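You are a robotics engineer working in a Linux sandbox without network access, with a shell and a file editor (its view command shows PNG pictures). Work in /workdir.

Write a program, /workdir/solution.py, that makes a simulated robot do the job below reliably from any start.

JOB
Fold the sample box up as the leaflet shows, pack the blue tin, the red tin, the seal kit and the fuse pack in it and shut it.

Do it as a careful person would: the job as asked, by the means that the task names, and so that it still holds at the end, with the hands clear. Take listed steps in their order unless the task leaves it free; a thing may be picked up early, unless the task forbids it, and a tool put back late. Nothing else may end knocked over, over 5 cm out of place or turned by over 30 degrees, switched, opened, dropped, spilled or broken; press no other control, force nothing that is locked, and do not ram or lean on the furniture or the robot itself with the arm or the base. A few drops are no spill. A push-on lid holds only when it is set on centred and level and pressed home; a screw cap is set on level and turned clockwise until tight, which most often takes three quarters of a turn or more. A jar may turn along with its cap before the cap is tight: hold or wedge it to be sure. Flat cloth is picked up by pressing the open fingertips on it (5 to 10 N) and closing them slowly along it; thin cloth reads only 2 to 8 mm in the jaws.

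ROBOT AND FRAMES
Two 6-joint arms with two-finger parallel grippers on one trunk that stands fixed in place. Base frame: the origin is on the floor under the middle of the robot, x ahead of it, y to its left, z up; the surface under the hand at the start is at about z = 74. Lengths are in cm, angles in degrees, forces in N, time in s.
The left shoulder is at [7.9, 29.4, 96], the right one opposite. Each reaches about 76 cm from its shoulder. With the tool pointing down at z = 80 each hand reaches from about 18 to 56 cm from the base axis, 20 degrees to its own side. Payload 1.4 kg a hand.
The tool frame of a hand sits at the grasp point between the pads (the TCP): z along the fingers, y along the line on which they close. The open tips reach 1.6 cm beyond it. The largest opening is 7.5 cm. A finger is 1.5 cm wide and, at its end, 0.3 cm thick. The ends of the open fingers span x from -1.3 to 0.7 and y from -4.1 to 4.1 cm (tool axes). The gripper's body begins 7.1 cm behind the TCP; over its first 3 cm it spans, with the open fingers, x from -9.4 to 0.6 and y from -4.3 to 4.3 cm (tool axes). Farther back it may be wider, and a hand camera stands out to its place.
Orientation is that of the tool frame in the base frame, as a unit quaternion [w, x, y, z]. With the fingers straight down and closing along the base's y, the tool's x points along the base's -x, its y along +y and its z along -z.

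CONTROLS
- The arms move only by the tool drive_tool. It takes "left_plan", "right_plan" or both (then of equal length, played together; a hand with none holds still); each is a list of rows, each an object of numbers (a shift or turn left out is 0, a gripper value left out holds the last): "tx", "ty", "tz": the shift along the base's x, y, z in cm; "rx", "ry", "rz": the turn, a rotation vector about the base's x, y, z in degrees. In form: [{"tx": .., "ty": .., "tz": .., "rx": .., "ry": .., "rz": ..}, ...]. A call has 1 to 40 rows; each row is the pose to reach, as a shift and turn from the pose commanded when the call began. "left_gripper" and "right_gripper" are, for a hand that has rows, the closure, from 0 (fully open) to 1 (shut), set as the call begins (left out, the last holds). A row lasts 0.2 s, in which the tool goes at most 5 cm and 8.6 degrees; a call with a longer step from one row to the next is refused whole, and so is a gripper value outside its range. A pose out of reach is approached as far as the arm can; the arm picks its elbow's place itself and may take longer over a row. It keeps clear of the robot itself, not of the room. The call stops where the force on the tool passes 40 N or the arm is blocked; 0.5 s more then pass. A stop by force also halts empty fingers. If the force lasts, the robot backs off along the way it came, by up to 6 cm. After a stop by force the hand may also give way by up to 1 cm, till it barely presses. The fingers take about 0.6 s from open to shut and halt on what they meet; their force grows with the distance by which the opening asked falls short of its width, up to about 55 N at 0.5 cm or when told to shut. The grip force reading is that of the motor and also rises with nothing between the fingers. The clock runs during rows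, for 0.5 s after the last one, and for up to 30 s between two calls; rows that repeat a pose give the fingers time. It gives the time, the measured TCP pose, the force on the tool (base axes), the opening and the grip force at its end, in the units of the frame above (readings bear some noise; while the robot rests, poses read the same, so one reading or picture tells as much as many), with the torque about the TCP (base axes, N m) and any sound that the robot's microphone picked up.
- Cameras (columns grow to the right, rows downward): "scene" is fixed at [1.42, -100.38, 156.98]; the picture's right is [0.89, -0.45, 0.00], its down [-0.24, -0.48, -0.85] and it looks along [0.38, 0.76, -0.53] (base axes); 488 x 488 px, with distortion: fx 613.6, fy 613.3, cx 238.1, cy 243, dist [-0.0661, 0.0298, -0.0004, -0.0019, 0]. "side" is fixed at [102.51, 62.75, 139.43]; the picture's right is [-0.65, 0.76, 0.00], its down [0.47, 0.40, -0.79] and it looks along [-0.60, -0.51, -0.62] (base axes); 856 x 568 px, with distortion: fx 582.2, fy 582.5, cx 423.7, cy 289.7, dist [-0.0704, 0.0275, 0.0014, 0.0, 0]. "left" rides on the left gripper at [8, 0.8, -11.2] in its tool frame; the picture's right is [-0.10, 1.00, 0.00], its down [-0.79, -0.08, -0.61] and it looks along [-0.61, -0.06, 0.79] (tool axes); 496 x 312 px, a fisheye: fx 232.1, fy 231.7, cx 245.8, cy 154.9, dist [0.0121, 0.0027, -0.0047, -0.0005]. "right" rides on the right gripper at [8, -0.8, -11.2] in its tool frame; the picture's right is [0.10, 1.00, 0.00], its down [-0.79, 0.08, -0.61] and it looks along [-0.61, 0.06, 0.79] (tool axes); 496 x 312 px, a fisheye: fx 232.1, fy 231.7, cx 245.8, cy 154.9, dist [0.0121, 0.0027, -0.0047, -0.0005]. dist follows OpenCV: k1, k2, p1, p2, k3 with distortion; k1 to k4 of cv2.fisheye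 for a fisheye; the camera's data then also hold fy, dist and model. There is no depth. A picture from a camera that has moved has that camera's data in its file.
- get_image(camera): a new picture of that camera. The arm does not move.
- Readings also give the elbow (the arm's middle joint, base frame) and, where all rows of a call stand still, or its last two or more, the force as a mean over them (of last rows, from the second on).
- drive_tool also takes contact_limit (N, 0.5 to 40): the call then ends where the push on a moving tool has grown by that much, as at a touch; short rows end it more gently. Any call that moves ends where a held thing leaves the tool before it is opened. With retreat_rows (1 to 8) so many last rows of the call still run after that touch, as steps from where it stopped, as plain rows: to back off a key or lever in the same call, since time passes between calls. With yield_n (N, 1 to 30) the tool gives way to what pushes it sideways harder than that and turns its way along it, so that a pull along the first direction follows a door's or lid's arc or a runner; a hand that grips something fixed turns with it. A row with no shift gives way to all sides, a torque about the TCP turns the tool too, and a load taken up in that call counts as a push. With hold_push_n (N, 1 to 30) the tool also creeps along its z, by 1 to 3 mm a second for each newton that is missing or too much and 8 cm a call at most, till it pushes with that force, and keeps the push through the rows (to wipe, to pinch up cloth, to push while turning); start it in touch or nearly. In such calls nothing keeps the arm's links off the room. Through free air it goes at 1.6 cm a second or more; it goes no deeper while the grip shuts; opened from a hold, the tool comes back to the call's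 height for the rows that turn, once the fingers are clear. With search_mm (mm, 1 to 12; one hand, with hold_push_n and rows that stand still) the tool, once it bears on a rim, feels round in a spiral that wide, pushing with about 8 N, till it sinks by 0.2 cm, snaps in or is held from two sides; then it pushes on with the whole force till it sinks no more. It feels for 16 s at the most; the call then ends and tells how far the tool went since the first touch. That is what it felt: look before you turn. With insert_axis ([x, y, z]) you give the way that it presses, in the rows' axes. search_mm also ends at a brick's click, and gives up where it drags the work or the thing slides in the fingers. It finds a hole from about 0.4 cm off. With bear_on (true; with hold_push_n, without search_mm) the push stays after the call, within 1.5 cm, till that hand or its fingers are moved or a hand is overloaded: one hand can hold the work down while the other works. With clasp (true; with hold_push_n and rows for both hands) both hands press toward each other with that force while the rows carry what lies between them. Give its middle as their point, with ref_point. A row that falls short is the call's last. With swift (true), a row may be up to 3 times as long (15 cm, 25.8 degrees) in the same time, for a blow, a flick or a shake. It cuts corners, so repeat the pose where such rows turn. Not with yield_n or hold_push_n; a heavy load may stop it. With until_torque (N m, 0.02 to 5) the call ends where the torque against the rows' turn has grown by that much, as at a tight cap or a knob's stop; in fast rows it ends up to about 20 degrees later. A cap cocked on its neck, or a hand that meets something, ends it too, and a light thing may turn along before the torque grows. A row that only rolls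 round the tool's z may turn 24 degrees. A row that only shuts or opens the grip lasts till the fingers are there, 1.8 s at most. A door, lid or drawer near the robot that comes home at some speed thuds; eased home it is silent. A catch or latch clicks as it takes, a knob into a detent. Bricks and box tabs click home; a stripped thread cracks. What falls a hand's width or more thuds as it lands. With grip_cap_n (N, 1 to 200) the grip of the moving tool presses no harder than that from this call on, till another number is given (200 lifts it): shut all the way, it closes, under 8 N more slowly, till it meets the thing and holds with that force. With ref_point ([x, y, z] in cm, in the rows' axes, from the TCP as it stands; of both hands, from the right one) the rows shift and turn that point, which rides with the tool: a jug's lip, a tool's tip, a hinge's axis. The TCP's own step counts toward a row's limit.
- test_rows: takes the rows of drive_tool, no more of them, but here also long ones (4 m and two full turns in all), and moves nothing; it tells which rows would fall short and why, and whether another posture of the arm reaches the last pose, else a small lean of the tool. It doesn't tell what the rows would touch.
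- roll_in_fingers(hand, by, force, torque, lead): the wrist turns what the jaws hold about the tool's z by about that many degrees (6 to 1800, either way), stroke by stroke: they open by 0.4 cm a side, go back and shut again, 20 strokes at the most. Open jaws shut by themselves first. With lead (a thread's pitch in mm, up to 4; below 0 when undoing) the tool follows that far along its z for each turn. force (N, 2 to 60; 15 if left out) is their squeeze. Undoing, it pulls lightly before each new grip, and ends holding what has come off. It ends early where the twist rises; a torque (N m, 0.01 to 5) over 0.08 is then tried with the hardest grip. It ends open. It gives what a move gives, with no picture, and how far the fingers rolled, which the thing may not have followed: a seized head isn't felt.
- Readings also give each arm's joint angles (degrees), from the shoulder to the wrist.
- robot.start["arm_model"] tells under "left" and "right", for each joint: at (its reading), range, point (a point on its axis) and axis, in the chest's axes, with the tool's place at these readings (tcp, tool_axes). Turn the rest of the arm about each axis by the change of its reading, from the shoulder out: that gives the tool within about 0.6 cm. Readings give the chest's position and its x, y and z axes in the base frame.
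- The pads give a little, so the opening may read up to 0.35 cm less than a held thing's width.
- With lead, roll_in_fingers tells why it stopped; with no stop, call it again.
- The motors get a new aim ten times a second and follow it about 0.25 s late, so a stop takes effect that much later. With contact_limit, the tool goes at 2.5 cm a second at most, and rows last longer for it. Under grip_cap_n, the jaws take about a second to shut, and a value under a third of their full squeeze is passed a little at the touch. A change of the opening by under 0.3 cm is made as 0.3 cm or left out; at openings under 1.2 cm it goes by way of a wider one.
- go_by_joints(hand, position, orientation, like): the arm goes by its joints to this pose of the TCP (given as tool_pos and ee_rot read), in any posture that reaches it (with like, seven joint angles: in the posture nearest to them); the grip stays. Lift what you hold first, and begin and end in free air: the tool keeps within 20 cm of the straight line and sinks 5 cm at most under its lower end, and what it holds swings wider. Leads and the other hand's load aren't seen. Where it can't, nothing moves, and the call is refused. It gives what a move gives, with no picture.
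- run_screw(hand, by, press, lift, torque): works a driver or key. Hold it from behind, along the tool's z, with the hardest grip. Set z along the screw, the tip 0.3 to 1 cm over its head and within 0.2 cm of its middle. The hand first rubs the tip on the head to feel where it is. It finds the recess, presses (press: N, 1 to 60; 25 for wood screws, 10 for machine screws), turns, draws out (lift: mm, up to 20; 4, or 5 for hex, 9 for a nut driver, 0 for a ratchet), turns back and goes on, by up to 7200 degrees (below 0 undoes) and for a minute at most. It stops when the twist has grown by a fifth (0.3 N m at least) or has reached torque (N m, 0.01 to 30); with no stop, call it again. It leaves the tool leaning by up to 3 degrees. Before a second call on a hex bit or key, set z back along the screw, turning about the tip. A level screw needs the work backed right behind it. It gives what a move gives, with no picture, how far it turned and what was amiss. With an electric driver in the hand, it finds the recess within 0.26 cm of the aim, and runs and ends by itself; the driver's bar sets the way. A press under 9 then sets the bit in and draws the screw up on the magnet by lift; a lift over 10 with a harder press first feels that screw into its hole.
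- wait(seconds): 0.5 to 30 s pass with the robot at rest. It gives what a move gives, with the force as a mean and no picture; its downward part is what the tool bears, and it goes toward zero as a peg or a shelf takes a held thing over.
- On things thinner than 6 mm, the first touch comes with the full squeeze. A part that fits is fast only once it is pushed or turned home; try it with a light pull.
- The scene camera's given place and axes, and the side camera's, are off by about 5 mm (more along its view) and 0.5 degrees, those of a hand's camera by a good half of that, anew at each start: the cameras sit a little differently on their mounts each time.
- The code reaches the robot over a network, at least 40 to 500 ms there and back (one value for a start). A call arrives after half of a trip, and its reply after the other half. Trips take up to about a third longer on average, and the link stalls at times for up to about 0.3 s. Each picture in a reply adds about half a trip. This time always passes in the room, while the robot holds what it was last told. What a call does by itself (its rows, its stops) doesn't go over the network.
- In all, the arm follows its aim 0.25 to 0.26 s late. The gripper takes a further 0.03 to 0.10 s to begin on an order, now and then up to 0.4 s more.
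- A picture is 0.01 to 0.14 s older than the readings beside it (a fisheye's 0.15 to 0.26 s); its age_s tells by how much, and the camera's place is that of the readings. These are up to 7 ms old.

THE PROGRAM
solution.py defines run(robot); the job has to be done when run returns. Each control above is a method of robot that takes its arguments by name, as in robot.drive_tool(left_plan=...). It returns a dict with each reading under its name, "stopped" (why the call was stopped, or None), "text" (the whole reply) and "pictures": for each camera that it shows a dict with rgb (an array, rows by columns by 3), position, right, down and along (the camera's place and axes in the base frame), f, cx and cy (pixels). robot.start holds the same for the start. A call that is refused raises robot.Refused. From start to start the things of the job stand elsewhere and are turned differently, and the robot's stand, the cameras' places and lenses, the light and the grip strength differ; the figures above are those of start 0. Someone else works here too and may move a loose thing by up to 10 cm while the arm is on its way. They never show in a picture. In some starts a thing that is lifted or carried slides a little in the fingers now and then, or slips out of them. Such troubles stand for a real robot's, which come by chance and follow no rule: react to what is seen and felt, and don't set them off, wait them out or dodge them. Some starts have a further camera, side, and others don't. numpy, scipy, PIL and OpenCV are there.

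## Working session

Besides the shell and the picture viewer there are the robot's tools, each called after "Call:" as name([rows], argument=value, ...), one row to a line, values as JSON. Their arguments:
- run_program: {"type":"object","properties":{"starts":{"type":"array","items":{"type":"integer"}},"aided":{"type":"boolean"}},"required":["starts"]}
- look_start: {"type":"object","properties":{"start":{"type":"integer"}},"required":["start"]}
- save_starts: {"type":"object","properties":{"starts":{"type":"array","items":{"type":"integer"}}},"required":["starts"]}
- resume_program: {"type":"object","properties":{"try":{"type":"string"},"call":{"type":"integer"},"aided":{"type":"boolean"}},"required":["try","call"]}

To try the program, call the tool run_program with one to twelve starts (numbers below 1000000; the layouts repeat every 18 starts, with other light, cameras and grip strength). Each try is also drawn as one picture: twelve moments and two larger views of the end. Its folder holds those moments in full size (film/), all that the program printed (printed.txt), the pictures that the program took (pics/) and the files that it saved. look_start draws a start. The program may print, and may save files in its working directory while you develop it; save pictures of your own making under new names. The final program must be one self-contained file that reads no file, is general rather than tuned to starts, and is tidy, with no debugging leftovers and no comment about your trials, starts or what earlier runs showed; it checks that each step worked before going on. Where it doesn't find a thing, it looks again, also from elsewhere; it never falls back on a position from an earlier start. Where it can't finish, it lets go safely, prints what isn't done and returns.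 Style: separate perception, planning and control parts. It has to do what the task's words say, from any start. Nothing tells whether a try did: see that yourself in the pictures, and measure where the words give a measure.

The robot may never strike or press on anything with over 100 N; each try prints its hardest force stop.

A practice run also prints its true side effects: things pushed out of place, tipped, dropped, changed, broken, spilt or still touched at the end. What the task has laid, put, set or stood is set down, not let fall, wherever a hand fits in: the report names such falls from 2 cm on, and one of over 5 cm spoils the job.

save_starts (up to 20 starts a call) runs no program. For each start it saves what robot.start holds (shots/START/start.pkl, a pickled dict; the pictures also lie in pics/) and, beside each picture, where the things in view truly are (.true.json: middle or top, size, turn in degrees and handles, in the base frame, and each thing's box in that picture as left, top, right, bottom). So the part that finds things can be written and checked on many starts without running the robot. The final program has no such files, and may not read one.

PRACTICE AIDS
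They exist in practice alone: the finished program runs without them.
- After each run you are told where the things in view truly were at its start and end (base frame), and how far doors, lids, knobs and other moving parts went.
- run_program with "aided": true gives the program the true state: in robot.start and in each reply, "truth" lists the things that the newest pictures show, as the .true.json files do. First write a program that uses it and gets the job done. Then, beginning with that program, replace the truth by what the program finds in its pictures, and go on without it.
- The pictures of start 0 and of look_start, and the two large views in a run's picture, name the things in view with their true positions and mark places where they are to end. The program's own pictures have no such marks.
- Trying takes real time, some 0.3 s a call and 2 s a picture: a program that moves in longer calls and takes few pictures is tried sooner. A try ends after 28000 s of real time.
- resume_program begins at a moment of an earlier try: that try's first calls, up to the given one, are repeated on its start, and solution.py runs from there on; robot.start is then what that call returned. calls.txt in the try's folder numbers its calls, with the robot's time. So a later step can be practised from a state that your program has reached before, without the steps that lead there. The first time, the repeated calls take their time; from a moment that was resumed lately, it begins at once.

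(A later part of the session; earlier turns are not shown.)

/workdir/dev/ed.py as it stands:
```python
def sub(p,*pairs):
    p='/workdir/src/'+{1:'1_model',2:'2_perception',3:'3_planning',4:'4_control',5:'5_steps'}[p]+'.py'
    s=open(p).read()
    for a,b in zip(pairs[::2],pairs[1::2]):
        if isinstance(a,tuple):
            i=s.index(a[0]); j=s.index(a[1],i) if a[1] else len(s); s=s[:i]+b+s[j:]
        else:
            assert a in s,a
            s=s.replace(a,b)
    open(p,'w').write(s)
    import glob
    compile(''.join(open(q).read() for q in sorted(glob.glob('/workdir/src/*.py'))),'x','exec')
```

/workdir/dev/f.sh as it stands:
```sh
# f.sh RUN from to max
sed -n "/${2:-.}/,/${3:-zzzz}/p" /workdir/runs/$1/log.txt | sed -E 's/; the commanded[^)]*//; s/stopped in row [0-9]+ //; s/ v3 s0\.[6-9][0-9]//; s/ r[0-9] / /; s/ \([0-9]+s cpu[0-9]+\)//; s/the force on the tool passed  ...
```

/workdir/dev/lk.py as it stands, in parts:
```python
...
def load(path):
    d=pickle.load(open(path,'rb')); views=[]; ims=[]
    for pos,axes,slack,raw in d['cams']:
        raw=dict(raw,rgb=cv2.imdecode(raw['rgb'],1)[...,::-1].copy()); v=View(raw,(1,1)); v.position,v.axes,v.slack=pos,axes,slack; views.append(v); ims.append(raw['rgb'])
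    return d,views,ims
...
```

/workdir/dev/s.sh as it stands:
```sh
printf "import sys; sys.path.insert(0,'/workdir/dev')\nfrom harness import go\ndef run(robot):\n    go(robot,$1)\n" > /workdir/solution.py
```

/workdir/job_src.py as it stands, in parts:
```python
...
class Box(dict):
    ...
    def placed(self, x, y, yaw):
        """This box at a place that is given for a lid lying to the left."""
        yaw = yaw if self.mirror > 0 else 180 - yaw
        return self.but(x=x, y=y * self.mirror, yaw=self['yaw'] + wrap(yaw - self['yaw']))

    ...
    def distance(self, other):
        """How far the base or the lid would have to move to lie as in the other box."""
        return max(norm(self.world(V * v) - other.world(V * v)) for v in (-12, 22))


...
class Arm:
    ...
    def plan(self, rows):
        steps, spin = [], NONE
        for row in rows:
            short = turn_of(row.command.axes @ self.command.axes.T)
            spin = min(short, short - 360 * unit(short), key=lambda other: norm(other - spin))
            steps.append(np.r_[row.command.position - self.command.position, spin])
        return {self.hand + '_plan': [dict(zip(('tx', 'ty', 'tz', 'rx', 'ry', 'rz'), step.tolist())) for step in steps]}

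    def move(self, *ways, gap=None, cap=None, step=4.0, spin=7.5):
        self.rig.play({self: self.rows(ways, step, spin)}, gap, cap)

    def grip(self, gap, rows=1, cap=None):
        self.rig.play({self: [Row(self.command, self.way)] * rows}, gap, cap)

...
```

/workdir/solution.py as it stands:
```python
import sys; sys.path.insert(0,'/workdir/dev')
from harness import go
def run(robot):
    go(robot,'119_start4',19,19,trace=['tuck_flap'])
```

```bash
cd /workdir; cat > /tmp/e.py <<'EOF'
import sys; sys.path.insert(0,'/workdir/dev')
from ed import sub
sub(5, "        return 7 * np.clip((flap - rest)", "        return 6.2 * np.clip((flap - rest)")
EOF
python3 /tmp/e.py && echo ok; sh dev/s.sh "'119_start11',19,19,trace=['tuck_flap']"; cat dev/harness.py | head -120; sed -n '/^def raise_side/,/^def click_home/p' src/5_steps.py
```

```text
ok
import re,sys,glob,pickle,time,traceback,os,types
import numpy as np
job=types.ModuleType('job'); sys.modules['job']=job
SRC=''.join(open(p).read() for p in sorted(glob.glob('/workdir/src/*.py')))
open('job_src.py','w').write(SRC)
exec(compile(SRC,'job_src.py','exec'),job.__dict__)
from job import *
np.set_printoptions(precision=1,suppress=True,linewidth=200)
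LOG=open('log.txt','a')
def log(*a): print(re.sub(r'\[ ','[',re.sub(r'\.(?=[ \]])','',re.sub(' +',' ',' '.join(map(str,a))))),file=LOG,flush=True)
NAMES={'front':'front wall','top':'wall top','inner':'inner wall','back':'back wall','lid':'lid','flap':'lid flap'}
class Spy:
    def __init__(s,r,n=0): s.r=r; s.start=r.start; s.n=n; s.truth={}; s.t=0; s.take(r.start); s.n=n; s.pics=0
    def take(s,r):
        s.n+=1; s.t=r.get('t',s.t)
        for t in r.get('truth',[]): s.truth[t['name']]=dict(t,n=s.n)
        return r
    def __getattr__(s,k):
        if k=='Refused': return s.r.Refused
        def f(**a):
            t0=s.t
            try: r=s.take(getattr(s.r,k)(**a)); s.pics+=k=='get_image'
            except s.r.Refused as e: log('  REFUSED',s.n,k,str(e)[:200]); raise
            if k=='go_by_joints': log('  anchor',s.n,a['hand'],'%.1fs'%(s.t-t0),vec(*r[a['hand']+'_tool_pos'])-a['position'],r['stopped'] or '')
            if k in('drive_tool','wait'):
                extra=[l for l in r['text'].split('\n') if not l.startswith(('t:','left_','right_','chest','left joints','right joints','stops so'))]
                if extra: log('  TEXT',s.n,r['t'],[l.replace('hand out of reach, approached as far as the arm can','SHORT')[:170] for l in extra])
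            if k=='test_rows' and('short' in r['text'] or VERB>2): log('  TEST',r['text'][:200].replace('\n',' '))
            return r
        return f
    def crease(s,c,mirror=1):
        if c not in NAMES:
            side,rest=c.split(' ',1); n=('right ' if (side=='far')==(mirror>0) else 'left ')+rest.replace('wing','lid wing')
        else: n=NAMES[c]
        t=s.truth.get('sample box '+n); return None if t is None else t['now']
VERB=1; SPY=None; PLACE=None
def tbox(place):
    b=SPY.truth['sample box']; box=Box.flat(*b['centre'][:2],b['yaw'])
    for c in CREASES: box[c]=SPY.crease(c,box.mirror) or 0.
    if b['tilt']>1:
        box['tilt']=b['tilt']; d=np.array(b['centre'])-box.world(Z*.15); box['x']+=d[0]; box['y']+=d[1]
    return box
def short(c): return ''.join(w[0] for w in c.split()) if ' ' in c else c
def state(place,only=None):
    if not SPY.truth: return ''
    b=tbox(place); return f"({b['x']:.1f},{b['y']:.1f},{b['yaw']:.0f}"+(f",t{b['tilt']}" if b['tilt'] else '')+') '+' '.join(f'{short(c)} {b[c]:.0f}' for c in only or CREASES if abs(b.get(c,0))>.5)
def st(tag,arm=None,only=None):
    x=''
    if arm and SPY.truth:
        b=tbox(PLACE); F=-np.array(PLACE.rig.reply[arm.hand+'_ft_force'])@b.frame()[0]
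        P=arm.pose(); x=f'{arm.hand[0]} {b.local(P.tip)} d{(P.tip-arm.way.tip)@b.frame()[0]} r{norm(turn_of(P.axes@arm.way.axes.T)):.0f} F{np.int32(np.round(F))} g{arm.gap:.2f}'
    log('  ',tag,x,state(PLACE,only).split(') ',1)[-1] if only and arm else state(PLACE,only))
job.st=st; job.log=log
_look=Workplace.look
def look(self,*arms,**k):
    before=self.box; n0=SPY.n; t0=time.time(); views=[]; ov=self.view
    self.view=lambda *a,**kk:(views.append(ov(*a,**kk)),views[-1])[1]
    try: fit=_look(self,*arms,**k)
    finally: del self.view
    b=self.box; cr=k.get('creases') or ()
    if SPY.truth:
        t=tbox(self); e=(t.world(NONE)-b.world(NONE))@t.frame()[0]
        if cr or norm(e-getattr(self,'e0',0))>.35 or fit.support<.6 or VERB>1: log(f" look {SPY.n} v{len(views)} s{fit.support:.2f} e({e[0]:.1f},{e[1]:.1f},{wrap(t['yaw']-b['yaw']):.0f}) at({t['x']:.1f},{t['y']:.1f},{t['yaw']:.0f})",*[f'{short(c)} {b[c]:.0f}/{t[c]:.0f}' for c in cr])
        self.e0=e
    else:
        t=None
        if cr or fit.support<.6: log(f" look {SPY.n} v{len(views)} s{fit.support:.2f} at({b['x']:.1f},{b['y']:.1f},{b['yaw']:.0f})",*[f'{short(c)} {b[c]:.0f}' for c in cr])
    os.makedirs('looks',exist_ok=True)
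    pickle.dump(dict(before=dict(before),after=dict(b),truth=t and dict(t),k=k,n=(n0,SPY.n),cams=[(v.position,v.axes,v.slack,v.raw) for v in views]),open(f'looks/{SPY.n}.pkl','wb'))
    return fit
Workplace.look=look
_vi=View.__init__
def vi(s,p,slack): p.setdefault('table',(-.3,.02,170)); _vi(s,p,slack); s.raw={k:(cv2.imencode('.jpg',v[...,::-1],[1,95])[1] if k=='rgb' else v) for k,v in p.items()}
View.__init__=vi
Rig.__getstate__=lambda s:{k:v for k,v in s.__dict__.items() if k!='robot'}
def wrapf(name,after):
    f=getattr(job,name)
    def g(*a,**k):
        r=f(*a,**k); after(r,*a,**k); return r
    setattr(job,name,g)
wrapf('fit_arms',lambda r,*a:log(' calib',r[0][:,0],r[0][:,1].round(2).tolist(),'misfit %.2f'%r[2],[len(s) for s in a[1]]))
TRACE=()
ONLY={'sweep':['front','top','inner','far front ear','near front ear','far side'],'bite':['far side','near side','top','inner'],'roll_front':['front','top','inner','far front ear','near front ear','far side'],'crease_top':['front','top','inner','far front ear','far side'],'click_home':['front','top','inner'],'crease_over':['back','lid','flap','far wing','near wing']}
def traced(name):
    f=getattr(Rig,name)
    def g(s,*a,**k):
        try: return f(s,*a,**k)
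        finally:
            fr=[x for i,x in enumerate(traceback.extract_stack()) if not i or x.filename=='job_src.py' and x.name not in('move','grip','play','both','settle')][-1]
            if SPY and SPY.truth and (fr.name in TRACE or name=='wait' and fr.name in('bite','crease_over')):
                arm=list(a[0])[0] if name=='play' else s.last
                st(f'{SPY.n} L{fr.lineno}',arm,ONLY.get(fr.name) or ([c for c in CREASES if 'ear' in c.split() or 'side' in c] if 'ear' in fr.name else ['back','lid','flap']))
            if name=='play': s.last=list(a[0])[0]
    setattr(Rig,name,g)
traced('play'); traced('wait')
def thing_err(n,t):
    x=SPY.truth.get(n)
    return f'{n} {t.foot[:2]}'+(f" e{np.array(x['centre'][:2])-t.foot[:2]} {0 if t.kind.round else wrap(2*(x['yaw']-t['yaw']))/2:.0f}" if x else '')
wrapf('look_closely',lambda r,p,arm,n:log(' close',r,n in p.things and thing_err(n,p.things[n])))
wrapf('pick',lambda r,p,n,*a,**k:log(' pick',n,r and (r.arm.hand,round(r.heading),r.slant,r.arm.gap)))
wrapf('set_down',lambda r,p,a,foot,h:log(' set',*[thing_err(n,t) for n,t in p.things.items() if norm(t.foot-foot)<.1]))
def fix(place,u=.3,v=.4):
    t=tbox(place); p=t.world(vec(-u,-v,0)); place.box=place.box.but(x=p[0],y=p[1])
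def go(robot,src=None,first=0,last=99,verb=1,retry=False,trace=(),pre=None):
    """src: try folder holding the checkpoint made after step first-1"""
    global SPY,VERB,PLACE,TRACE; VERB=verb; TRACE=trace
    if src:
        place,n,truth=pickle.load(open(f'/workdir/runs/{src}/ck{first}.pkl','rb')); SPY=Spy(robot,n); SPY.truth={**truth,**SPY.truth}; place.rig.robot=SPY
        pickle.dump((place,n,truth),open(f'ck{first}.pkl','wb'))
    else: SPY=Spy(robot); place=Workplace(SPY)
    PLACE=place
    if not hasattr(place.rig,'tints'): place.rig.tints={c:(-.3,.02,170) for c in ('left','right','scene','side')}
    for a in place.arms:
        if not hasattr(a,'trim'): a.trim=NONE
        if not hasattr(a,'bracing'): a.bracing=bool(a is place.back and a.way.force.any())
    if pre: exec(pre,globals(),{'place':place})
    job.print=lambda *a:(log('PRINT',SPY.n,*a,state(place)),[st(x.hand,x,['x']) for x in place.arms if SPY.truth and x.way.position[2]<90],print(*a))
    for i,step in enumerate(job.STEPS):
        name,fn,args=step[:3]
        if not first<=i<=last: continue
def raise_side(place, side):
    name, ears = side + ' side', [f'{side} {end} ear' for end in ENDS]
    station, creases, folds = FOR_FAR_SIDE, doubts(8, name), 0
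    if side == 'near':
        overhanging = place.edge + 16.3 > FOR_NEAR_SIDE[0]
        station = (place.edge + 13, *FOR_NEAR_SIDE[1:]) if overhanging else FOR_NEAR_SIDE
    for count in range(12):
        if place.box.distance(place.box.placed(*station)) > (3 if count else 1.4):
            slide_blank(place, station)
        watch = brace_way(place.box.placed(*station), 22, -V, 13)
        if norm(place.back.way.tip - watch.tip) > 1:
            place.travel(place.back, watch, 0, 15)
        place.approach(place.front, lambda box: Bite(box, EDGES[name], box[name]).way(height=8), OPEN,
                       helpers=[place.back], creases=creases)
        angle = place.box[name]
        folds += angle > 66
        if angle > 89 - min(folds, 8):
            return
        if bite(place, EDGES[name], angle, min(170, 156 + 5 * max(1, folds))):
            place.expect({name: max(angle, 70)})
            creases = {name: 35, **doubts(18, *ears)}
        else:
            place.expect({name: angle + 13})
            creases = doubts(22, name)
    raise Trouble(f'the {name} does not stay up')


def fold_ear(place, arm, side, end):
    name, inward, out = f'{side} {end} ear', -U * SIDES[side], V * ENDS[end]

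    def way(box, angle, height=0, off=0, moment=0, least=-90):
        along, facing = (out * cos(a) + inward * sin(a) for a in (angle, max(angle, least)))
        tip = out * EAR_CREASE - inward * (HALF_WIDTH + off) + along * (5.2 if side == 'far' else 3.7) + Z * (3 + height)
        return aim(box, tip, -Z, facing * SIDES[side], twist=np.cross(out, inward) * moment)

    def first(box):
        """The least angle at which the wrist can line the fingers up with the ear."""
        return next((a for a in box[name] + np.arange(0, 60, 3) if arm.reaches(way(box, a), way(box, a, 5), margin=4)), 40)

    def over(box, height):
        return way(box, box[name], height, 3 * cos(box[side + ' side']), least=first(box))

    place.approach(arm, lambda box: over(box, 5), 5, creases=doubts(10, name))
    box, angle = place.box, first(place.box)
    arm.move(over(box, 3), over(box, 0), step=1.5)
    arm.settle()
    arm.move(over(box, 0).toward(way(box, angle), 0.5), way(box, angle), gap=1.5, cap=30)
    arm.grip(0)
    if not 0.08 < arm.gap < 0.7:
        raise Trouble(f'the {name} is not between the fingers')
    arm.move(*[way(box, a, moment=0.08) for a in (20, 45, 75, 105, 135, 161, 161) if a > angle])
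    arm.move(way(box, 125), way(box, 88))
    held = arm.gap > 0.08
    arm.grip(2.5)
    arm.move(way(box, 88, 5))
    place.expect({name: 82})
    place.look(arm, place.other(arm), creases=doubts(25, name))
    if not held or place.box[name] < 30:
        raise Trouble(f'the {name} does not stay in')
    place.expect({name: 82})


def fold_ears(place, end):
    arm, holder = (place.front, place.back)[::-ENDS[end]]
    if place.box.distance(place.box.placed(*FOR_FRONT)) > 2.5:
        slide_blank(place, FOR_FRONT)
    place.travel(arm, brace_way(place.box, 20 * ENDS[end], -V * ENDS[end], 11))
    brace(place, holder, -16.5 * ENDS[end], V * ENDS[end], 15)
    for side in SIDES:
        if place.box[f'{side} {end} ear'] < 70:
            fold_ear(place, arm, side, end)
    unbrace(holder)


def raise_front(place):
    """Lift the box by its near side to get a finger under the front flap, and push the front wall up."""
    arm, holder = place.front, place.back

    def holding(box, z, push=NONE):
        return aim(box, vec(-HALF_WIDTH - 2.5 * cos(box['near side']), 6, z), -Z, V, push=push)

    def under(v, z, push=(0, 0)):
        return astride(place.box, v, z, 45, -2.8, push, u=-0.5)

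    if place.box.distance(place.box.placed(*FOR_FRONT)) > 2.5:
        slide_blank(place, FOR_FRONT)
    place.travel(arm, under(-23, 9), 5.6)
    place.approach(holder, lambda box: holding(box, 8), 4.5, helpers=[arm])
    holder.move(holding(place.box, 7), holding(place.box, 2), step=2)
    holder.grip(0, rows=3, cap=50)
    if not 0.08 < holder.gap < 0.7:
        raise Trouble('the near side is not between the fingers')
    holder.move(holding(place.box, 4.8))
    arm.move(under(-23, 4), under(-21.5, 0.5), under(-17.8, 0.5), step=2)
    holder.move(holding(place.box, 2, vec(0, -3, -12)), step=1.5)
    arm.move(under(*behind_front(15, 8.7)), under(*behind_front(30, 8.3)), step=1)
    arm.move(*[under(*behind_front(angle, radius)) for angle, radius in ((50, 6.8), (70, 6), (91, 6))], step=1.5)
    place.rig.wait(3)
    arm.move(under(*behind_front(60, 6)), under(-15.5, 4), under(-21, 9.5))
    holder.move(holding(place.box, 2), gap=3)
    holder.move(holding(place.box, 8))
    place.expect({'front': 50})
    place.look(holder, arm, creases=doubts(14, 'front'))
    if place.box['front'] < 35:
        raise Trouble('the front wall does not stay up')


def roll_front(place):
    """Sweep the top and the inner wall over the ears and squeeze the inner wall against the front wall.

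    A first sweep close to the wall breaks the crease of the top, which has to take most of the bend. The second one
    lets the front wall lean outward, since leaning inward it jams the sides and the ears.
    """
    arm = place.front

    def lead(v, z, push=(0, 0), slant=25, gap=5.8):
        return astride(place.box, v, z, slant, gap / 2, push)

    def sweep(radius, out, pushes, slant):
        for a, push in pushes.items():
            arm.move(lead(radius * sin(a) - 0.45 * cos(a) - HALF_DEPTH - out, WALL + 0.15 + radius * cos(a), push, slant), step=0.5)

    if place.box['front'] < 30:
        raise_front(place)
    brace(place, place.back, 4.5, -V, 20, 33)
    if place.box['top'] + place.box['inner'] < 80:
        place.travel(arm, lead(-21, 8, slant=45), 5.8)
        arm.move(lead(-17.5, 5.5, slant=45), *[lead(*behind_front(angle, 8), 45) for angle in (55, 72, 90)], step=1.5)
        sweep(3.2, 0, {20: (5.5, -1), 40: (5, -3.5), 60: (3, -6)}, 35)
        arm.move(lead(-9, 8.4, slant=30), lead(-10.5, 8.8, slant=30), step=1)
        sweep(4.1, 0.4, {50: (0, -2), 75: (-1, -6), 95: (-2, -8), 110: (-2.5, -7)}, 22)
    else:
        place.travel(arm, lead(-12, 8, slant=50), 5.8)
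        arm.move(lead(-5.9, 7.5, (4, 0), 50), lead(-5, 5.5, (3, -4), 30), step=1)
    for v, z, push, slant, gap in ((-5.5, 2.7, (-2, -6), 8, 5), (-5.7, 1.5, (-1, -5), 0, 4.3)):
        for pull in (0, 2, 4):
            arm.move(lead(v - pull / 4, z, vec(*push) - (pull, 0), slant, gap), gap=gap, step=0.6, spin=4)
            if arm.pose().tip[2] < arm.way.tip[2] + 0.8:
                break
    arm.move(lead(-8.4, 1.4, (0, -3), 0, 1), gap=0, cap=30, step=0.5, spin=3)
    arm.grip(0)
    arm.grip(0, cap=60)
    place.expect({'front': 90, 'top': 75, 'inner': 105, **{side + ' side': 88 for side in SIDES},
                  **{side + ' front ear': 90 for side in SIDES}})
    if not 0.5 < arm.gap < 1.4:
        raise Trouble('the inner wall does not lie against the front wall')


def click_home(place):
```

Call:
resume_program(try="119_start11", call=626, aided=true)

```text
start 11: the program ran to its end; ended at 1037 s after 30 calls; force stops 0; side effects: none; picture: runs/125_start11/film.png
truly, at the start (base frame, cm): sample box middle [47.6, -4.5, 74.1], turned 13.0 degrees; blue tin middle [52.3, -41.9, 74.9], turned 119.0 degrees; sample box inside top [47.6, -4.4, 74.3], turned 13.0 degrees; red tin middle [41.2, -42.6, 74.9], turned -177.0 degrees; seal kit middle [54.2, 40.7, 74.9], turned -106.0 degrees; fuse pack middle [39.3, 37.9, 74.9], turned -106.0 degrees; sample box left lid wing middle [31.8, 15.6, 74.1], turned to 0.0 degrees (shut 90.0, open 0.0); sample box left back ear middle [33.3, 4.1, 74.1], turned to 0.0 degrees (shut 90.0, open 0.0); sample box left front ear middle [38.4, -18.6, 74.1], turned to -0.0 degrees (shut 90.0, open 0.0); sample box left side middle [35.8, -7.2, 74.1], turned to 0.0 degrees (shut 90.0, open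 0.0); sample box lid middle [42.7, 17.7, 74.1], turned to 0.0 degrees (shut 90.0, open 0.0); sample box back wall middle [45.1, 6.8, 74.1], turned to -0.0 degrees (shut 90.0, open 0.0); sample box front wall middle [50.2, -15.9, 74.1], turned to -0.0 degrees (shut 90.0, open 0.0); sample box wall top middle [50.8, -18.6, 74.1], turned to -0.0 degrees (shut 90.0, open 0.0); sample box lid flap middle [40.4, 28.1, 74.1], turned to 0.0 degrees (shut 90.0, open 0.0); sample box inner wall middle [51.4, -21.3, 74.1], turned to 0.0 degrees (shut 90.0, open 0.0)
truly, at the end (base frame, cm): sample box middle [37.6, -5.6, 74.1], turned 1.0 degrees; blue tin middle [42.0, -9.0, 75.2], turned -60.0 degrees; sample box inside top [37.6, -5.5, 74.3], turned 1.0 degrees; red tin middle [33.5, -9.3, 75.2], turned 34.0 degrees; seal kit middle [42.1, -1.0, 75.2], turned 92.0 degrees; fuse pack middle [33.6, -0.8, 75.2], turned 91.0 degrees; sample box wall top middle [37.8, -14.5, 79.1], turned to 81.8 degrees (shut 90.0, open 0.0); sample box front wall middle [37.8, -14.8, 76.6], turned to 89.5 degrees (shut 90.0, open 0.0); sample box inner wall middle [37.8, -14.1, 76.7], turned to 97.6 degrees (shut 90.0, open 0.0); sample box lid flap middle [37.8, -13.7, 76.4], turned to 84.8 degrees (shut 90.0, open 0.0); sample box left side middle [27.9, -5.9, 76.6], turned to 89.6 degrees (shut 90.0, open 0.0); sample box left lid wing middle [28.3, -5.4, 76.8], turned to 87.9 degrees (shut 90.0, open 0.0); sample box lid middle [37.6, -4.9, 78.7], turned to 94.6 degrees (shut 90.0, open 0.0); sample box back wall middle [37.3, 3.6, 76.6], turned to 87.6 degrees (shut 90.0, open 0.0); sample box left back ear middle [30.4, 3.0, 76.6], turned to 89.6 degrees (shut 90.0, open 0.0); sample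 box right back ear middle [44.3, 3.4, 76.6], turned to 89.6 degrees (shut 90.0, open 0.0)
truly, parts that move: sample box left lid wing turns from 90 (shut) to 0 (open) degrees: 0 at the start, 0 to 150.5 on the way, 87.9 at the end; sample box left back ear turns from 90 (shut) to 0 (open) degrees: 0 at the start, -49.6 to 160.5 on the way, 89.6 at the end; sample box left front ear turns from 90 (shut) to 0 (open) degrees: -0 at the start, -49.6 to 160.2 on the way, 89.6 at the end; sample box left side turns from 90 (shut) to 0 (open) degrees: 0 at the start, 0 to 152.1 on the way, 89.6 at the end; sample box lid turns from 90 (shut) to 0 (open) degrees: 0 at the start, -1.3 to 94.6 on the way, 94.6 at the end; sample box back wall turns from 90 (shut) to 0 (open) degrees: -0 at the start, -3 to 90.5 on the way, 87.6 at the end; sample box front wall turns from 90 (shut) to 0 (open) degrees: -0 at the start, -1.4 to 90.6 on the way, 89.5 at the end; sample box wall top turns from 90 (shut) to 0 (open) degrees: -0 at the start, -0 to 98.3 on the way, 81.8 at the end
```

```bash
cd /workdir; sh dev/f.sh 125_start11 . zzz 40 170
```

```text
 629 r [0.9 -9.2 2.6] d[0.2 -0.2 0.1] F[-1 1 -2] g0.00 back 42 lid 31 flap 56
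 632 l [0.8 20.1 4.8] d[0.3 0.6 -0.5] F[-4 -2 4] g7.50 back 41 lid 31 flap 56
 633 l [0.6 7.8 5.2] d[0 0.4 -0.5] F[3 -2 -3] g7.50 back 90 lid 62 flap 56
 634 r [0.7 -4.7 14 ] d[0.1 0.2 -0.6] F[-1 1 0] g4.56 back 90 lid 62 flap 56
 635 r [0.7 -6.7 10.4] d[0 0.1 -0.4] F[-6 -3 0] g4.56 back 90 lid 69 flap 56
 636 l [0.8 13.5 6.1] d[0.3 0 0.2] F[0 0 -2] g7.50 back 90 lid 69 flap 56
 637 l [0.7 13.6 5.9] d[0.1 0.1 0 ] F[0 -1 0] g0.00 back 90 lid 69 flap 56
 638 l [0.6 10 4 ] d[-0 0 0.1] F[1 -1 -2] g0.00 back 90 lid 69 flap 56
 639 r [0.6 -6.2 9.8] d[-0.1 0 -0.5] F[-2 0 -2] g4.58 back 87 lid 73 flap 67
 640 r [0.6 -5.3 9.6] d[-0.1 0.3 -0.3] F[-4 1 -2] g4.58 back 86 lid 73 flap 90
 641 r [0.5 -4.2 9.5] d[-0.2 0.7 0.2] F[2 5 -2] g4.59 back 85 lid 74 flap 111
 642 r [0.6 -4.2 8.6] d[-0.1 1 0.5] F[0 3 -3] g4.59 back 86 lid 77 flap 116
 643 r [0.6 -4.5 7.1] d[-0.1 1 0.7] F[1 2 -2] g4.58 back 86 lid 81 flap 116
 644 r [0.6 -5.2 5.6] d[-0.1 0.7 -0.5] F[2 2 0] g4.62 back 87 lid 88 flap 99
 645 r [0.7 -5.4 5 ] d[0 0.6 -0.2] F[3 2 -13] g4.58 back 88 lid 95 flap 85
 646 r [0.7 -5.4 5 ] d[0 0.6 -0.1] F[2 1 -13] g4.56 back 88 lid 95 flap 85
 647 l [0.3 17.9 7.9] d[-0.2 0.1 -0.5] F[-5 1 4] g0.00 back 88 lid 95 flap 85
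 648 r [0.8 -5 9.3] d[0 0 -0.3] F[-5 -3 1] g4.56 back 88 lid 95 flap 85
 649 r [1 -13.4 11.8] d[0.1 -0 -0.2] F[3 0 1] g4.56 back 88 lid 95 flap 85
 look 652 e(-0.2,-0.1,-1) at(37.6,-5.6,1) back 91/88 lid 99/95
== ck20 n656 t1037 shut the lid (37.6,-5.6,1) f90 t82 i98 back 88 lid 95 flap 85 fs 90 ffe 90 fbe 90 fw 89 ns 90 nfe 90 nbe 90 nw 88
```

```bash
cd /workdir; grep -E "ck1[789]|ck20" runs/119_start11/log.txt | cut -c1-120;  grep -E "ck1[789]|ck20" runs/119_start4/log.txt | cut -c1-120; grep -n "FOR_" src/3_planning.py | head; tail -32 runs/125_start11/calls.txt | cut -c1-100 | tail -14; python3 - <<'EOF'
import pickle,sys
sys.path.insert(0,'/workdir/dev')
d=pickle.load(open('/workdir/runs/125_start11/looks/652.pkl','rb'))
print({k:round(float(d['before'][k]),1) for k in ('x','y','yaw')},{k:round(float(d['after'][k]),1) for k in ('x','y','yaw')})
EOF
```

```text
== ck17 n589 t916 (32s cpu2) pack the seal kit (37.6,-5.5,2) front 90 top 81 inner 98 back 30 lid 5 flap 56 fs 89 ffe 90
== ck18 n608 t952 (30s cpu2) pack the fuse pack (37.6,-5.5,2) front 90 top 81 inner 98 back 30 lid 5 flap 56 fs 89 ffe 9
== ck19 n626 t981 (35s cpu5) crease the lid (37.6,-5.5,2) front 90 top 81 inner 98 back 42 lid 31 flap 56 fs 89 ffe 90 f
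== ck20 n688 t1099 (121s cpu9) shut the lid (37.4,-4.5,2) front 89 top 88 inner 92 back 88 lid 95 flap 85 fs 90 ffe 90 f
== ck17 n580 t896 (20s cpu1) pack the seal kit (38.7,5.1,177) front 90 top 81 inner 98 back 28 lid 7 flap 57 fs 89 ffe 9
== ck18 n599 t928 (24s cpu1) pack the fuse pack (38.7,5.1,177) front 90 top 81 inner 98 back 28 lid 7 flap 57 fs 89 ffe 
== ck19 n616 t955 (29s cpu1) crease the lid (38.7,5.1,177) front 90 top 81 inner 98 back 28 lid 31 flap 56 fs 89 ffe 90 
== ck20 n676 t1063 (118s cpu5) shut the lid (38.5,3.2,177) front 89 top 86 inner 93 back 88 lid 95 flap 85 fs 90 ffe 90 
276:FOR_NEAR_SIDE, FOR_FAR_SIDE, FOR_FRONT = (40.8, -4, 0), (34.5, -4, -5), (35.6, -4, -5)
277:FOR_LID, FOR_WINGS, FOR_PACKING = (38, -7, 5), (41.5, -8, 21), (38, -5, 3)
340:    boxes = slide_path(box, box.placed(*FOR_NEAR_SIDE)) + [box.placed(*FOR_FAR_SIDE), tray.placed(*FOR_LID)]
341:    outlines = [outline for b in boxes + [tray.placed(*FOR_WINGS).but(back=30)] for outline in b.outlines()]
342:    outlines += [patch(box.placed(*FOR_FRONT), -25, -19), patch(box.placed(*FOR_LID), 35, 42)]
643 1009.3 s drive_tool
644 1011.6 s drive_tool
645 1014.1 s drive_tool
646 1022.8 s wait
647 1024.6 s drive_tool
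648 1027.1 s drive_tool
649 1028.6 s drive_tool
650 1028.8 s get_image
651 1029.0 s get_image
652 1029.3 s get_image
653 1030.0 s test_rows
654 1032.9 s drive_tool
655 1033.2 s test_rows
656 1036.8 s drive_tool
{'x': 38.2, 'y': -4.9, 'yaw': 2.4} {'x': 37.7, 'y': -5.5, 'yaw': 1.8}
```

```bash
cd /workdir; cat > /tmp/e.py <<'EOF'
import sys; sys.path.insert(0,'/workdir/dev')
from ed import sub
sub(5, "        return 6.2 * np.clip((flap - rest)", "        return 6 * np.clip((flap - rest)")
EOF
python3 /tmp/e.py; sh dev/s.sh "'119_start10',3,3,trace=['bite']"; sed -n '/^class Bite/,/^def slope/p' src/3_planning.py; cat dev/b.sh; sh dev/f.sh 119_start10 ck3 ck4 30 150
```

```text
class Bite:
    """Raising a panel off the table: one finger pins the card behind the crease, the other draws the panel up."""

    PRESS = 24

    def __init__(self, box, edge, angle):
        self.box, self.edge, self.pitch = box, edge, edge.pitches[int(angle > 7)]
        self.steep = angle > 24
        self.span = 7.1 if self.steep else 6.65
        self.depth = min(6, self.span - edge.width * cos(angle if self.steep else max(0, angle - 8)))

    def way(self, rock=-2, gap=OPEN, height=0, press=0, moment=0, out=0):
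        edge, hinge = self.edge, np.cross(self.edge.outward, Z)
        rocked = turn(hinge * rock)
        return aim(self.box, vec(*edge.crease, CARD + height) - edge.outward * (self.depth - out),
                   rocked @ lean(self.pitch, -edge.camera), rocked @ edge.camera, -rocked @ edge.outward * gap / 2,
                   -(Z + edge.outward * edge.sideways / self.PRESS) * press, hinge * moment)

    def rocked(self, rock, gap):
        return self.way(rock, gap, press=self.PRESS, moment=min(0.2, rock * 0.015))

    def gap(self, rock, angle):
        """The opening at which the tip of the drawing finger holds the panel at an angle."""
        return (self.depth * sin(angle) + CARD) / sin(angle - rock)


def slope(angle):
sh /workdir/dev/f.sh $1 "${2:-.}" "${3:-== ck5}" 400 140 | grep -v "^ *anchor" | sed -E 's/at\([^)]*\)//' | awk '/look.*[nf]s|==|TEXT|PRINT|FAIL/ || /[nf]s (1[2-9][0-9])/' | cut -c1-110
== ck3 n75 t107 make room (41.3,8.3,-13) 
 look 108 e(0.2,0.3,1) at(40.8,-3.6,-1) ns 0/0
 116 r [-10.5 -5.7 1.5] d[-0.4 -0.5 0.1] F[5 1 -25] g4.84 ns 1
 look 122 e(0.2,0.3,0) at(40.6,-3.6,-2) ns 1/1
 130 r [-10.7 -5.7 1.6] d[-0.2 -0.4 0.1] F[3 1 -25] g5.32 ns 1
 look 136 e(0.2,0.3,1) at(40.5,-3.6,-2) ns 1/1
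 144 r [-10.6 -5.7 1.5] d[-0.4 -0.5 0.1] F[3 0 -25] g5.02 ns 1
 look 150 e(0.2,0.3,1) at(40.2,-3.6,-2) ns 1/1
 158 r [-10.8 -5.7 1.6] d[-0.3 -0.5 0.1] F[4 1 -25] g5.43 ns 1
 look 164 e(0.2,0.3,1) at(40.1,-3.6,-2) ns 1/1
 172 r [-10.7 -5.5 1.6] d[-0.2 -0.5 0.1] F[4 1 -24] g5.32 ns 1
 look 178 e(0.2,0.2,1) at(39.9,-3.7,-2) ns 1/1
 186 r [-10.7 -5.4 1.5] d[-0.4 -0.4 0.1] F[5 1 -25] g5.02 ns 1
 look 192 e(0.2,0.3,1) at(39.7,-3.7,-2) ns 1/1
 200 r [-10.6 -5.6 1.6] d[-0.3 -0.4 0.1] F[4 1 -24] g5.08 ns 1
 look 206 e(0.2,0.2,0) at(39.5,-3.7,-3) ns 1/1
 214 r [-11.1 -5.7 1.8] d[-0.6 -0.5 0.2] F[5 1 -26] g5.85 ns 38
 look 220 e(0.3,0.3,1) at(39.3,-3.7,-3) ns 17/17
 228 r [-11.7 -6.1 2.1] d[-1.5 -0.9 0.4] F[7 1 -25] g4.42 ns 62
 look 234 e(0.1,0.3,1) at(39.7,-3.7,-2) ns 30/32
 TEXT 239 378.6 ['(right hand): FORCE 40 N 
 anchor 240 right 1.0s [-0 0.1 0 ] 
 242 r [-11.7 -5.8 2.4] d[-1.5 -0.8 0.4] F[7 0 -24] g5.19 ns 34
 look 248 e(0.0,0.3,1) at(40.8,-3.7,-1) ns 32/34
 259 r [-8.6 -6.1 1.1] d[-1.1 -0.8 0.4] F[1 1 -26] g1.28 ns 142
 look 265 e(0.1,0.4,1) at(40.9,-3.7,-1) ns 82/82 nfe -1/1 nbe 1/1
 276 r [-6.1 -6.1 1.4] d[-1.1 -0.7 0.4] F[1 0 -26] g2.97 ns 150
PRINT 278 raise the near side: the near side does not stay up (40.9,-3.7,-1) ns 88 nfe -17 nbe -17
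 right r [-7.7 -5.5 7.7] d[-0.2 -0.1 -0.4] F[2 4 2] g7.50 x 41
 left l [-0.5 21.7 12.9] d[0 -0 -0.1] F[0 1 0] g0.00 x 41
```

Call:
resume_program(try="119_start10", call=75, aided=true)

```text
start 10: the program ran to its end; ended at 347 s after 150 calls; force stops 0; side effects: none; picture: runs/126_start10/film.png
truly, at the start (base frame, cm): sample box middle [41.3, 8.3, 74.1], turned -13.0 degrees; blue tin middle [40.2, -35.4, 74.9], turned -154.0 degrees; sample box inside top [41.3, 8.4, 74.3], turned -13.0 degrees; red tin middle [51.4, -22.0, 74.9], turned 151.0 degrees; seal kit middle [36.4, 56.6, 74.9], turned 165.0 degrees; fuse pack middle [27.3, 46.9, 74.9], turned -54.0 degrees; sample box left back ear middle [32.1, 22.3, 74.1], turned to 0.0 degrees (shut 90.0, open 0.0); sample box inner wall middle [37.4, -8.5, 74.1], turned to 0.0 degrees (shut 90.0, open 0.0); sample box wall top middle [38.0, -5.8, 74.1], turned to -0.0 degrees (shut 90.0, open 0.0); sample box front wall middle [38.7, -3.1, 74.1], turned to -0.0 degrees (shut 90.0, open 0.0); sample box left front ear middle [26.8, -0.5, 74.1], turned to -0.0 degrees (shut 90.0, open 0.0); sample box left lid wing middle [35.7, 33.2, 74.1], turned to 0.0 degrees (shut 90.0, open 0.0); sample box left side middle [29.5, 11.0, 74.1], turned to 0.0 degrees (shut 90.0, open 0.0); sample box back wall middle [43.9, 19.6, 74.1], turned to -0.0 degrees (shut 90.0, open 0.0); sample box lid middle [46.4, 30.4, 74.1], turned to 0.0 degrees (shut 90.0, open 0.0); sample box right front ear middle [50.4, -5.9, 74.1], turned to -0.0 degrees (shut 90.0, open 0.0)
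truly, at the end (base frame, cm): sample box middle [41.2, -3.5, 74.2], turned -1.0 degrees; blue tin middle [40.2, -35.4, 74.9], turned -154.0 degrees; sample box inside top [41.2, -3.3, 74.3], turned -1.0 degrees; red tin middle [52.3, -28.6, 74.9], turned 142.0 degrees; seal kit middle [36.4, 56.6, 74.9], turned 165.0 degrees; fuse pack middle [27.3, 46.9, 74.9], turned -54.0 degrees; sample box left side middle [31.5, -3.4, 76.6], turned to 88.7 degrees (shut 90.0, open 0.0); sample box left front ear middle [30.3, -14.9, 76.6], turned to -18.9 degrees (shut 90.0, open 0.0); sample box front wall middle [41.0, -15.1, 74.2], turned to 0.0 degrees (shut 90.0, open 0.0); sample box lid middle [41.5, 19.2, 74.1], turned to 0.0 degrees (shut 90.0, open 0.0); sample box wall top middle [40.9, -17.9, 74.2], turned to -0.0 degrees (shut 90.0, open 0.0); sample box inner wall middle [40.9, -20.7, 74.2], turned to -0.0 degrees (shut 90.0, open 0.0); sample box back wall middle [41.4, 8.1, 74.1], turned to -0.0 degrees (shut 90.0, open 0.0); sample box left lid wing middle [30.4, 19.7, 74.2], turned to 0.1 degrees (shut 90.0, open 0.0); sample box left back ear middle [30.8, 8.1, 76.6], turned to -18.9 degrees (shut 90.0, open 0.0); sample box lid flap middle [41.7, 29.9, 74.2], turned to 0.0 degrees (shut 90.0, open 0.0)
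truly, parts that move: sample box left back ear turns from 90 (shut) to 0 (open) degrees: 0 at the start, -42.7 to 0 on the way, -18.9 at the end; sample box inner wall turns from 90 (shut) to 0 (open) degrees: 0 at the start, 0 to 0 on the way, -0 at the end; sample box wall top turns from 90 (shut) to 0 (open) degrees: -0 at the start, -0 to -0 on the way, -0 at the end; sample box front wall turns from 90 (shut) to 0 (open) degrees: -0 at the start, -0 to 0.1 on the way, 0 at the end; sample box left front ear turns from 90 (shut) to 0 (open) degrees: -0 at the start, -42.7 to 0.1 on the way, -18.9 at the end; sample box left lid wing turns from 90 (shut) to 0 (open) degrees: 0 at the start, 0 to 0.1 on the way, 0.1 at the end; sample box left side turns from 90 (shut) to 0 (open) degrees: 0 at the start, 0 to 150.2 on the way, 88.7 at the end; sample box back wall turns from 90 (shut) to 0 (open) degrees: -0 at the start, -0 to 0.1 on the way, -0 at the end
```

```bash
cd /workdir; sh dev/f.sh 126_start10 . zzz 45 120
```

```text
 look 108 e(0.2,0.3,1) at(40.8,-3.5,-1) ns 0/0
 109 r [-11.8 -4.9 1.6] d[0.2 0.2 0.2] F[3 2 -2] g7.50 
 110 r [-11.8 -4.8 0.4] d[0.2 0.2 0.2] F[4 1 -24] g7.48 
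 111 r [-11.6 -5 0.4] d[0.2 0.2 0.2] F[3 0 -25] g6.97 
 112 r [-11.3 -5.2 0.8] d[0 0.1 0.1] F[5 1 -23] g6.49 
 113 r [-11.1 -5.4 1.1] d[-0.1 -0.1 0.1] F[3 1 -26] g6.12 
 114 r [-11 -5.6 1.4] d[-0.2 -0.3 0.1] F[4 0 -25] g5.72 
 115 r [-10.7 -5.7 1.6] d[-0.3 -0.5 0.1] F[5 1 -25] g5.30 
 116 r [-10.7 -5.7 1.6] d[-0.3 -0.5 0.1] F[4 1 -24] g5.30 
 117 r [-11.9 -5.2 1.2] d[-0.1 0.1 0.3] F[-3 -3 -4] g7.48 
 118 r [-11.9 -5.3 7.8] d[-0.1 -0.1 -0.4] F[-4 -1 2] g7.50 
 look 122 e(0.2,0.3,0) at(40.7,-3.5,-2) ns 0/0
 123 r [-11.9 -5.1 1.6] d[0.1 0.2 0.2] F[2 3 -2] g7.50 
 124 r [-11.8 -5 0.4] d[0.2 0.3 0.2] F[1 1 -24] g7.48 
 125 r [-11.6 -4.9 0.4] d[0.2 0.2 0.3] F[3 1 -25] g7.00 
 126 r [-11.2 -5.1 0.8] d[0.1 0.1 0.1] F[4 1 -24] g6.49 
 127 r [-11 -5.3 1.1] d[0 -0.1 0.1] F[5 1 -25] g6.12 
 128 r [-10.8 -5.5 1.4] d[-0.1 -0.3 0.1] F[4 1 -24] g5.72 
 129 r [-10.7 -5.6 1.6] d[-0.2 -0.4 0.1] F[7 1 -25] g5.32 
 130 r [-10.7 -5.6 1.6] d[-0.2 -0.4 0.1] F[4 1 -25] g5.32 
 131 r [-11.8 -5.1 1.2] d[-0.1 0.1 0.3] F[-3 -2 -5] g7.48 
 132 r [-11.9 -5.4 7.9] d[-0.1 -0.2 -0.3] F[-1 2 3] g7.50 
 look 136 e(0.2,0.2,1) at(40.5,-3.6,-2) ns 0/0
 137 r [-11.8 -5 1.6] d[0.1 0.1 0.2] F[-1 -1 -2] g7.50 
 138 r [-11.8 -4.9 0.4] d[0.2 0.2 0.2] F[4 -1 -27] g7.48 
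 139 r [-11.5 -5 0.4] d[0.3 0.2 0.2] F[1 1 -24] g6.69 
 140 r [-11.2 -5.1 0.8] d[-0 -0 0.1] F[5 1 -25] g6.18 
 141 r [-11 -5.3 1.1] d[-0.1 -0.2 0.1] F[4 1 -25] g5.83 
 142 r [-10.8 -5.5 1.3] d[-0.2 -0.4 0.1] F[5 1 -25] g5.43 
 143 r [-10.6 -5.6 1.5] d[-0.3 -0.5 0.1] F[5 2 -23] g5.02 
 144 r [-10.6 -5.6 1.5] d[-0.3 -0.5 0.1] F[5 1 -25] g5.02 
 145 r [-11.9 -5 1.2] d[-0.2 0.1 0.3] F[-3 -1 -8] g7.48 
 146 r [-11.9 -5.4 7.8] d[-0.2 -0.2 -0.4] F[3 3 2] g7.50 
 look 150 e(0.2,0.3,1) at(40.3,-3.6,-2) ns 0/0
 151 r [-11.9 -5 1.6] d[0.1 0.2 0.2] F[0 0 -2] g7.50 
 152 r [-11.8 -4.9 0.4] d[0.1 0.2 0.2] F[4 1 -25] g7.48 
 153 r [-11.4 -5 0.4] d[0.3 0.2 0.3] F[2 0 -24] g6.45 
 154 r [-11.4 -5.2 0.8] d[-0.3 -0.1 0.2] F[6 1 -25] g6.14 ns 12
 155 r [-11.4 -5.4 1.1] d[-0.6 -0.3 0.2] F[6 0 -24] g5.94 ns 20
 156 r [-11.4 -5.6 1.4] d[-0.7 -0.4 0.2] F[6 1 -26] g5.85 ns 29
 157 r [-11.4 -5.7 1.7] d[-0.8 -0.6 0.1] F[6 2 -25] g5.28 ns 12
 158 r [-11.4 -5.7 1.7] d[-0.7 -0.6 0.1] F[6 2 -25] g5.28 ns 12
 159 r [-12.4 -5.1 1.3] d[-0.6 -0 0.3] F[-4 -2 -4] g7.46 ns 12
 160 r [-12 -5.3 7.8] d[-0.1 -0.2 -0.4] F[-2 -2 2] g7.48 ns 12
 look 164 e(0.2,0.2,1) at(40.2,-3.6,-2) ns 12/12
```

```bash
cd /workdir; cat > /tmp/e.py <<'EOF'
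import sys; sys.path.insert(0,'/workdir/dev')
from ed import sub
sub(5, '''    out, over = float(angle > 12), False
''','''    out, moment, over = float(angle > 12), -0.5 if angle < 8 else -0.2, False
''','''    arm.move(plan.way(height=0.7, out=out), plan.way(height=0.5), plan.way(),
             plan.way(press=plan.PRESS, moment=-0.5 if angle < 8 else -0.2), step=1.5)
''','''    arm.move(plan.way(height=0.7, out=out), plan.way(height=0.5), plan.way(), plan.way(press=plan.PRESS, moment=moment), step=1.5)
''','''            arm.grip(plan.span - 1, cap=10)
''','''            arm.move(plan.way(gap=plan.span, press=plan.PRESS, moment=moment), gap=plan.span - 1, cap=10)
            arm.grip(plan.span - 1, cap=13)
''', '''    for count in range(12):
        if place.box.distance(place.box.placed(*station))''','''    for count in range(16):
        if place.box.distance(place.box.placed(*station))''')
EOF
python3 /tmp/e.py;  sh dev/s.sh "'119_start10',3,4,trace=['bite']"
```

```text
(no output)
```

Call:
resume_program(try="119_start10", call=75, aided=true)

```text
start 10: the program ran to its end; ended at 414 s after 210 calls; force stops 0; side effects: none; picture: runs/127_start10/film.png
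truly, at the start (base frame, cm): sample box middle [41.3, 8.3, 74.1], turned -13.0 degrees; blue tin middle [40.2, -35.4, 74.9], turned -154.0 degrees; sample box inside top [41.3, 8.4, 74.3], turned -13.0 degrees; red tin middle [51.4, -22.0, 74.9], turned 151.0 degrees; seal kit middle [36.4, 56.6, 74.9], turned 165.0 degrees; fuse pack middle [27.3, 46.9, 74.9], turned -54.0 degrees; sample box left back ear middle [32.1, 22.3, 74.1], turned to 0.0 degrees (shut 90.0, open 0.0); sample box inner wall middle [37.4, -8.5, 74.1], turned to 0.0 degrees (shut 90.0, open 0.0); sample box wall top middle [38.0, -5.8, 74.1], turned to -0.0 degrees (shut 90.0, open 0.0); sample box front wall middle [38.7, -3.1, 74.1], turned to -0.0 degrees (shut 90.0, open 0.0); sample box left front ear middle [26.8, -0.5, 74.1], turned to -0.0 degrees (shut 90.0, open 0.0); sample box left lid wing middle [35.7, 33.2, 74.1], turned to 0.0 degrees (shut 90.0, open 0.0); sample box left side middle [29.5, 11.0, 74.1], turned to 0.0 degrees (shut 90.0, open 0.0); sample box back wall middle [43.9, 19.6, 74.1], turned to -0.0 degrees (shut 90.0, open 0.0); sample box lid middle [46.4, 30.4, 74.1], turned to 0.0 degrees (shut 90.0, open 0.0); sample box right front ear middle [50.4, -5.9, 74.1], turned to -0.0 degrees (shut 90.0, open 0.0)
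truly, at the end (base frame, cm): sample box middle [34.4, -3.1, 74.2], turned -5.0 degrees; blue tin middle [40.2, -35.4, 74.9], turned -154.0 degrees; sample box inside top [34.4, -2.9, 74.3], turned -5.0 degrees; red tin middle [52.3, -28.6, 74.9], turned 142.0 degrees; seal kit middle [36.4, 56.6, 74.9], turned 165.0 degrees; fuse pack middle [27.3, 46.9, 74.9], turned -54.0 degrees; sample box right side middle [44.1, -3.9, 76.6], turned to 87.8 degrees (shut 90.0, open 0.0); sample box right front ear middle [44.0, -15.5, 76.6], turned to -16.9 degrees (shut 90.0, open 0.0); sample box front wall middle [33.5, -14.7, 74.2], turned to 0.0 degrees (shut 90.0, open 0.0); sample box lid middle [36.2, 19.5, 74.1], turned to 0.0 degrees (shut 90.0, open 0.0); sample box wall top middle [33.3, -17.5, 74.2], turned to -0.0 degrees (shut 90.0, open 0.0); sample box inner wall middle [33.0, -20.2, 74.2], turned to -0.0 degrees (shut 90.0, open 0.0); sample box right back ear middle [45.8, 7.5, 76.6], turned to -16.9 degrees (shut 90.0, open 0.0); sample box back wall middle [35.3, 8.5, 74.2], turned to -0.0 degrees (shut 90.0, open 0.0); sample box right lid wing middle [47.3, 19.0, 74.2], turned to 0.1 degrees (shut 90.0, open 0.0); sample box left lid wing middle [25.2, 20.8, 74.2], turned to 0.1 degrees (shut 90.0, open 0.0)
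truly, parts that move: sample box left back ear turns from 90 (shut) to 0 (open) degrees: 0 at the start, -32.5 to 0 on the way, -12.5 at the end; sample box inner wall turns from 90 (shut) to 0 (open) degrees: 0 at the start, 0 to 0 on the way, -0 at the end; sample box wall top turns from 90 (shut) to 0 (open) degrees: -0 at the start, -0 to -0 on the way, -0 at the end; sample box front wall turns from 90 (shut) to 0 (open) degrees: -0 at the start, -0 to 0.2 on the way, 0 at the end; sample box left front ear turns from 90 (shut) to 0 (open) degrees: -0 at the start, -32.6 to 0.1 on the way, -12.6 at the end; sample box left lid wing turns from 90 (shut) to 0 (open) degrees: 0 at the start, 0 to 0.1 on the way, 0.1 at the end; sample box left side turns from 90 (shut) to 0 (open) degrees: 0 at the start, 0 to 147.9 on the way, 86.8 at the end; sample box back wall turns from 90 (shut) to 0 (open) degrees: -0 at the start, -0 to 0.1 on the way, -0 at the end
```

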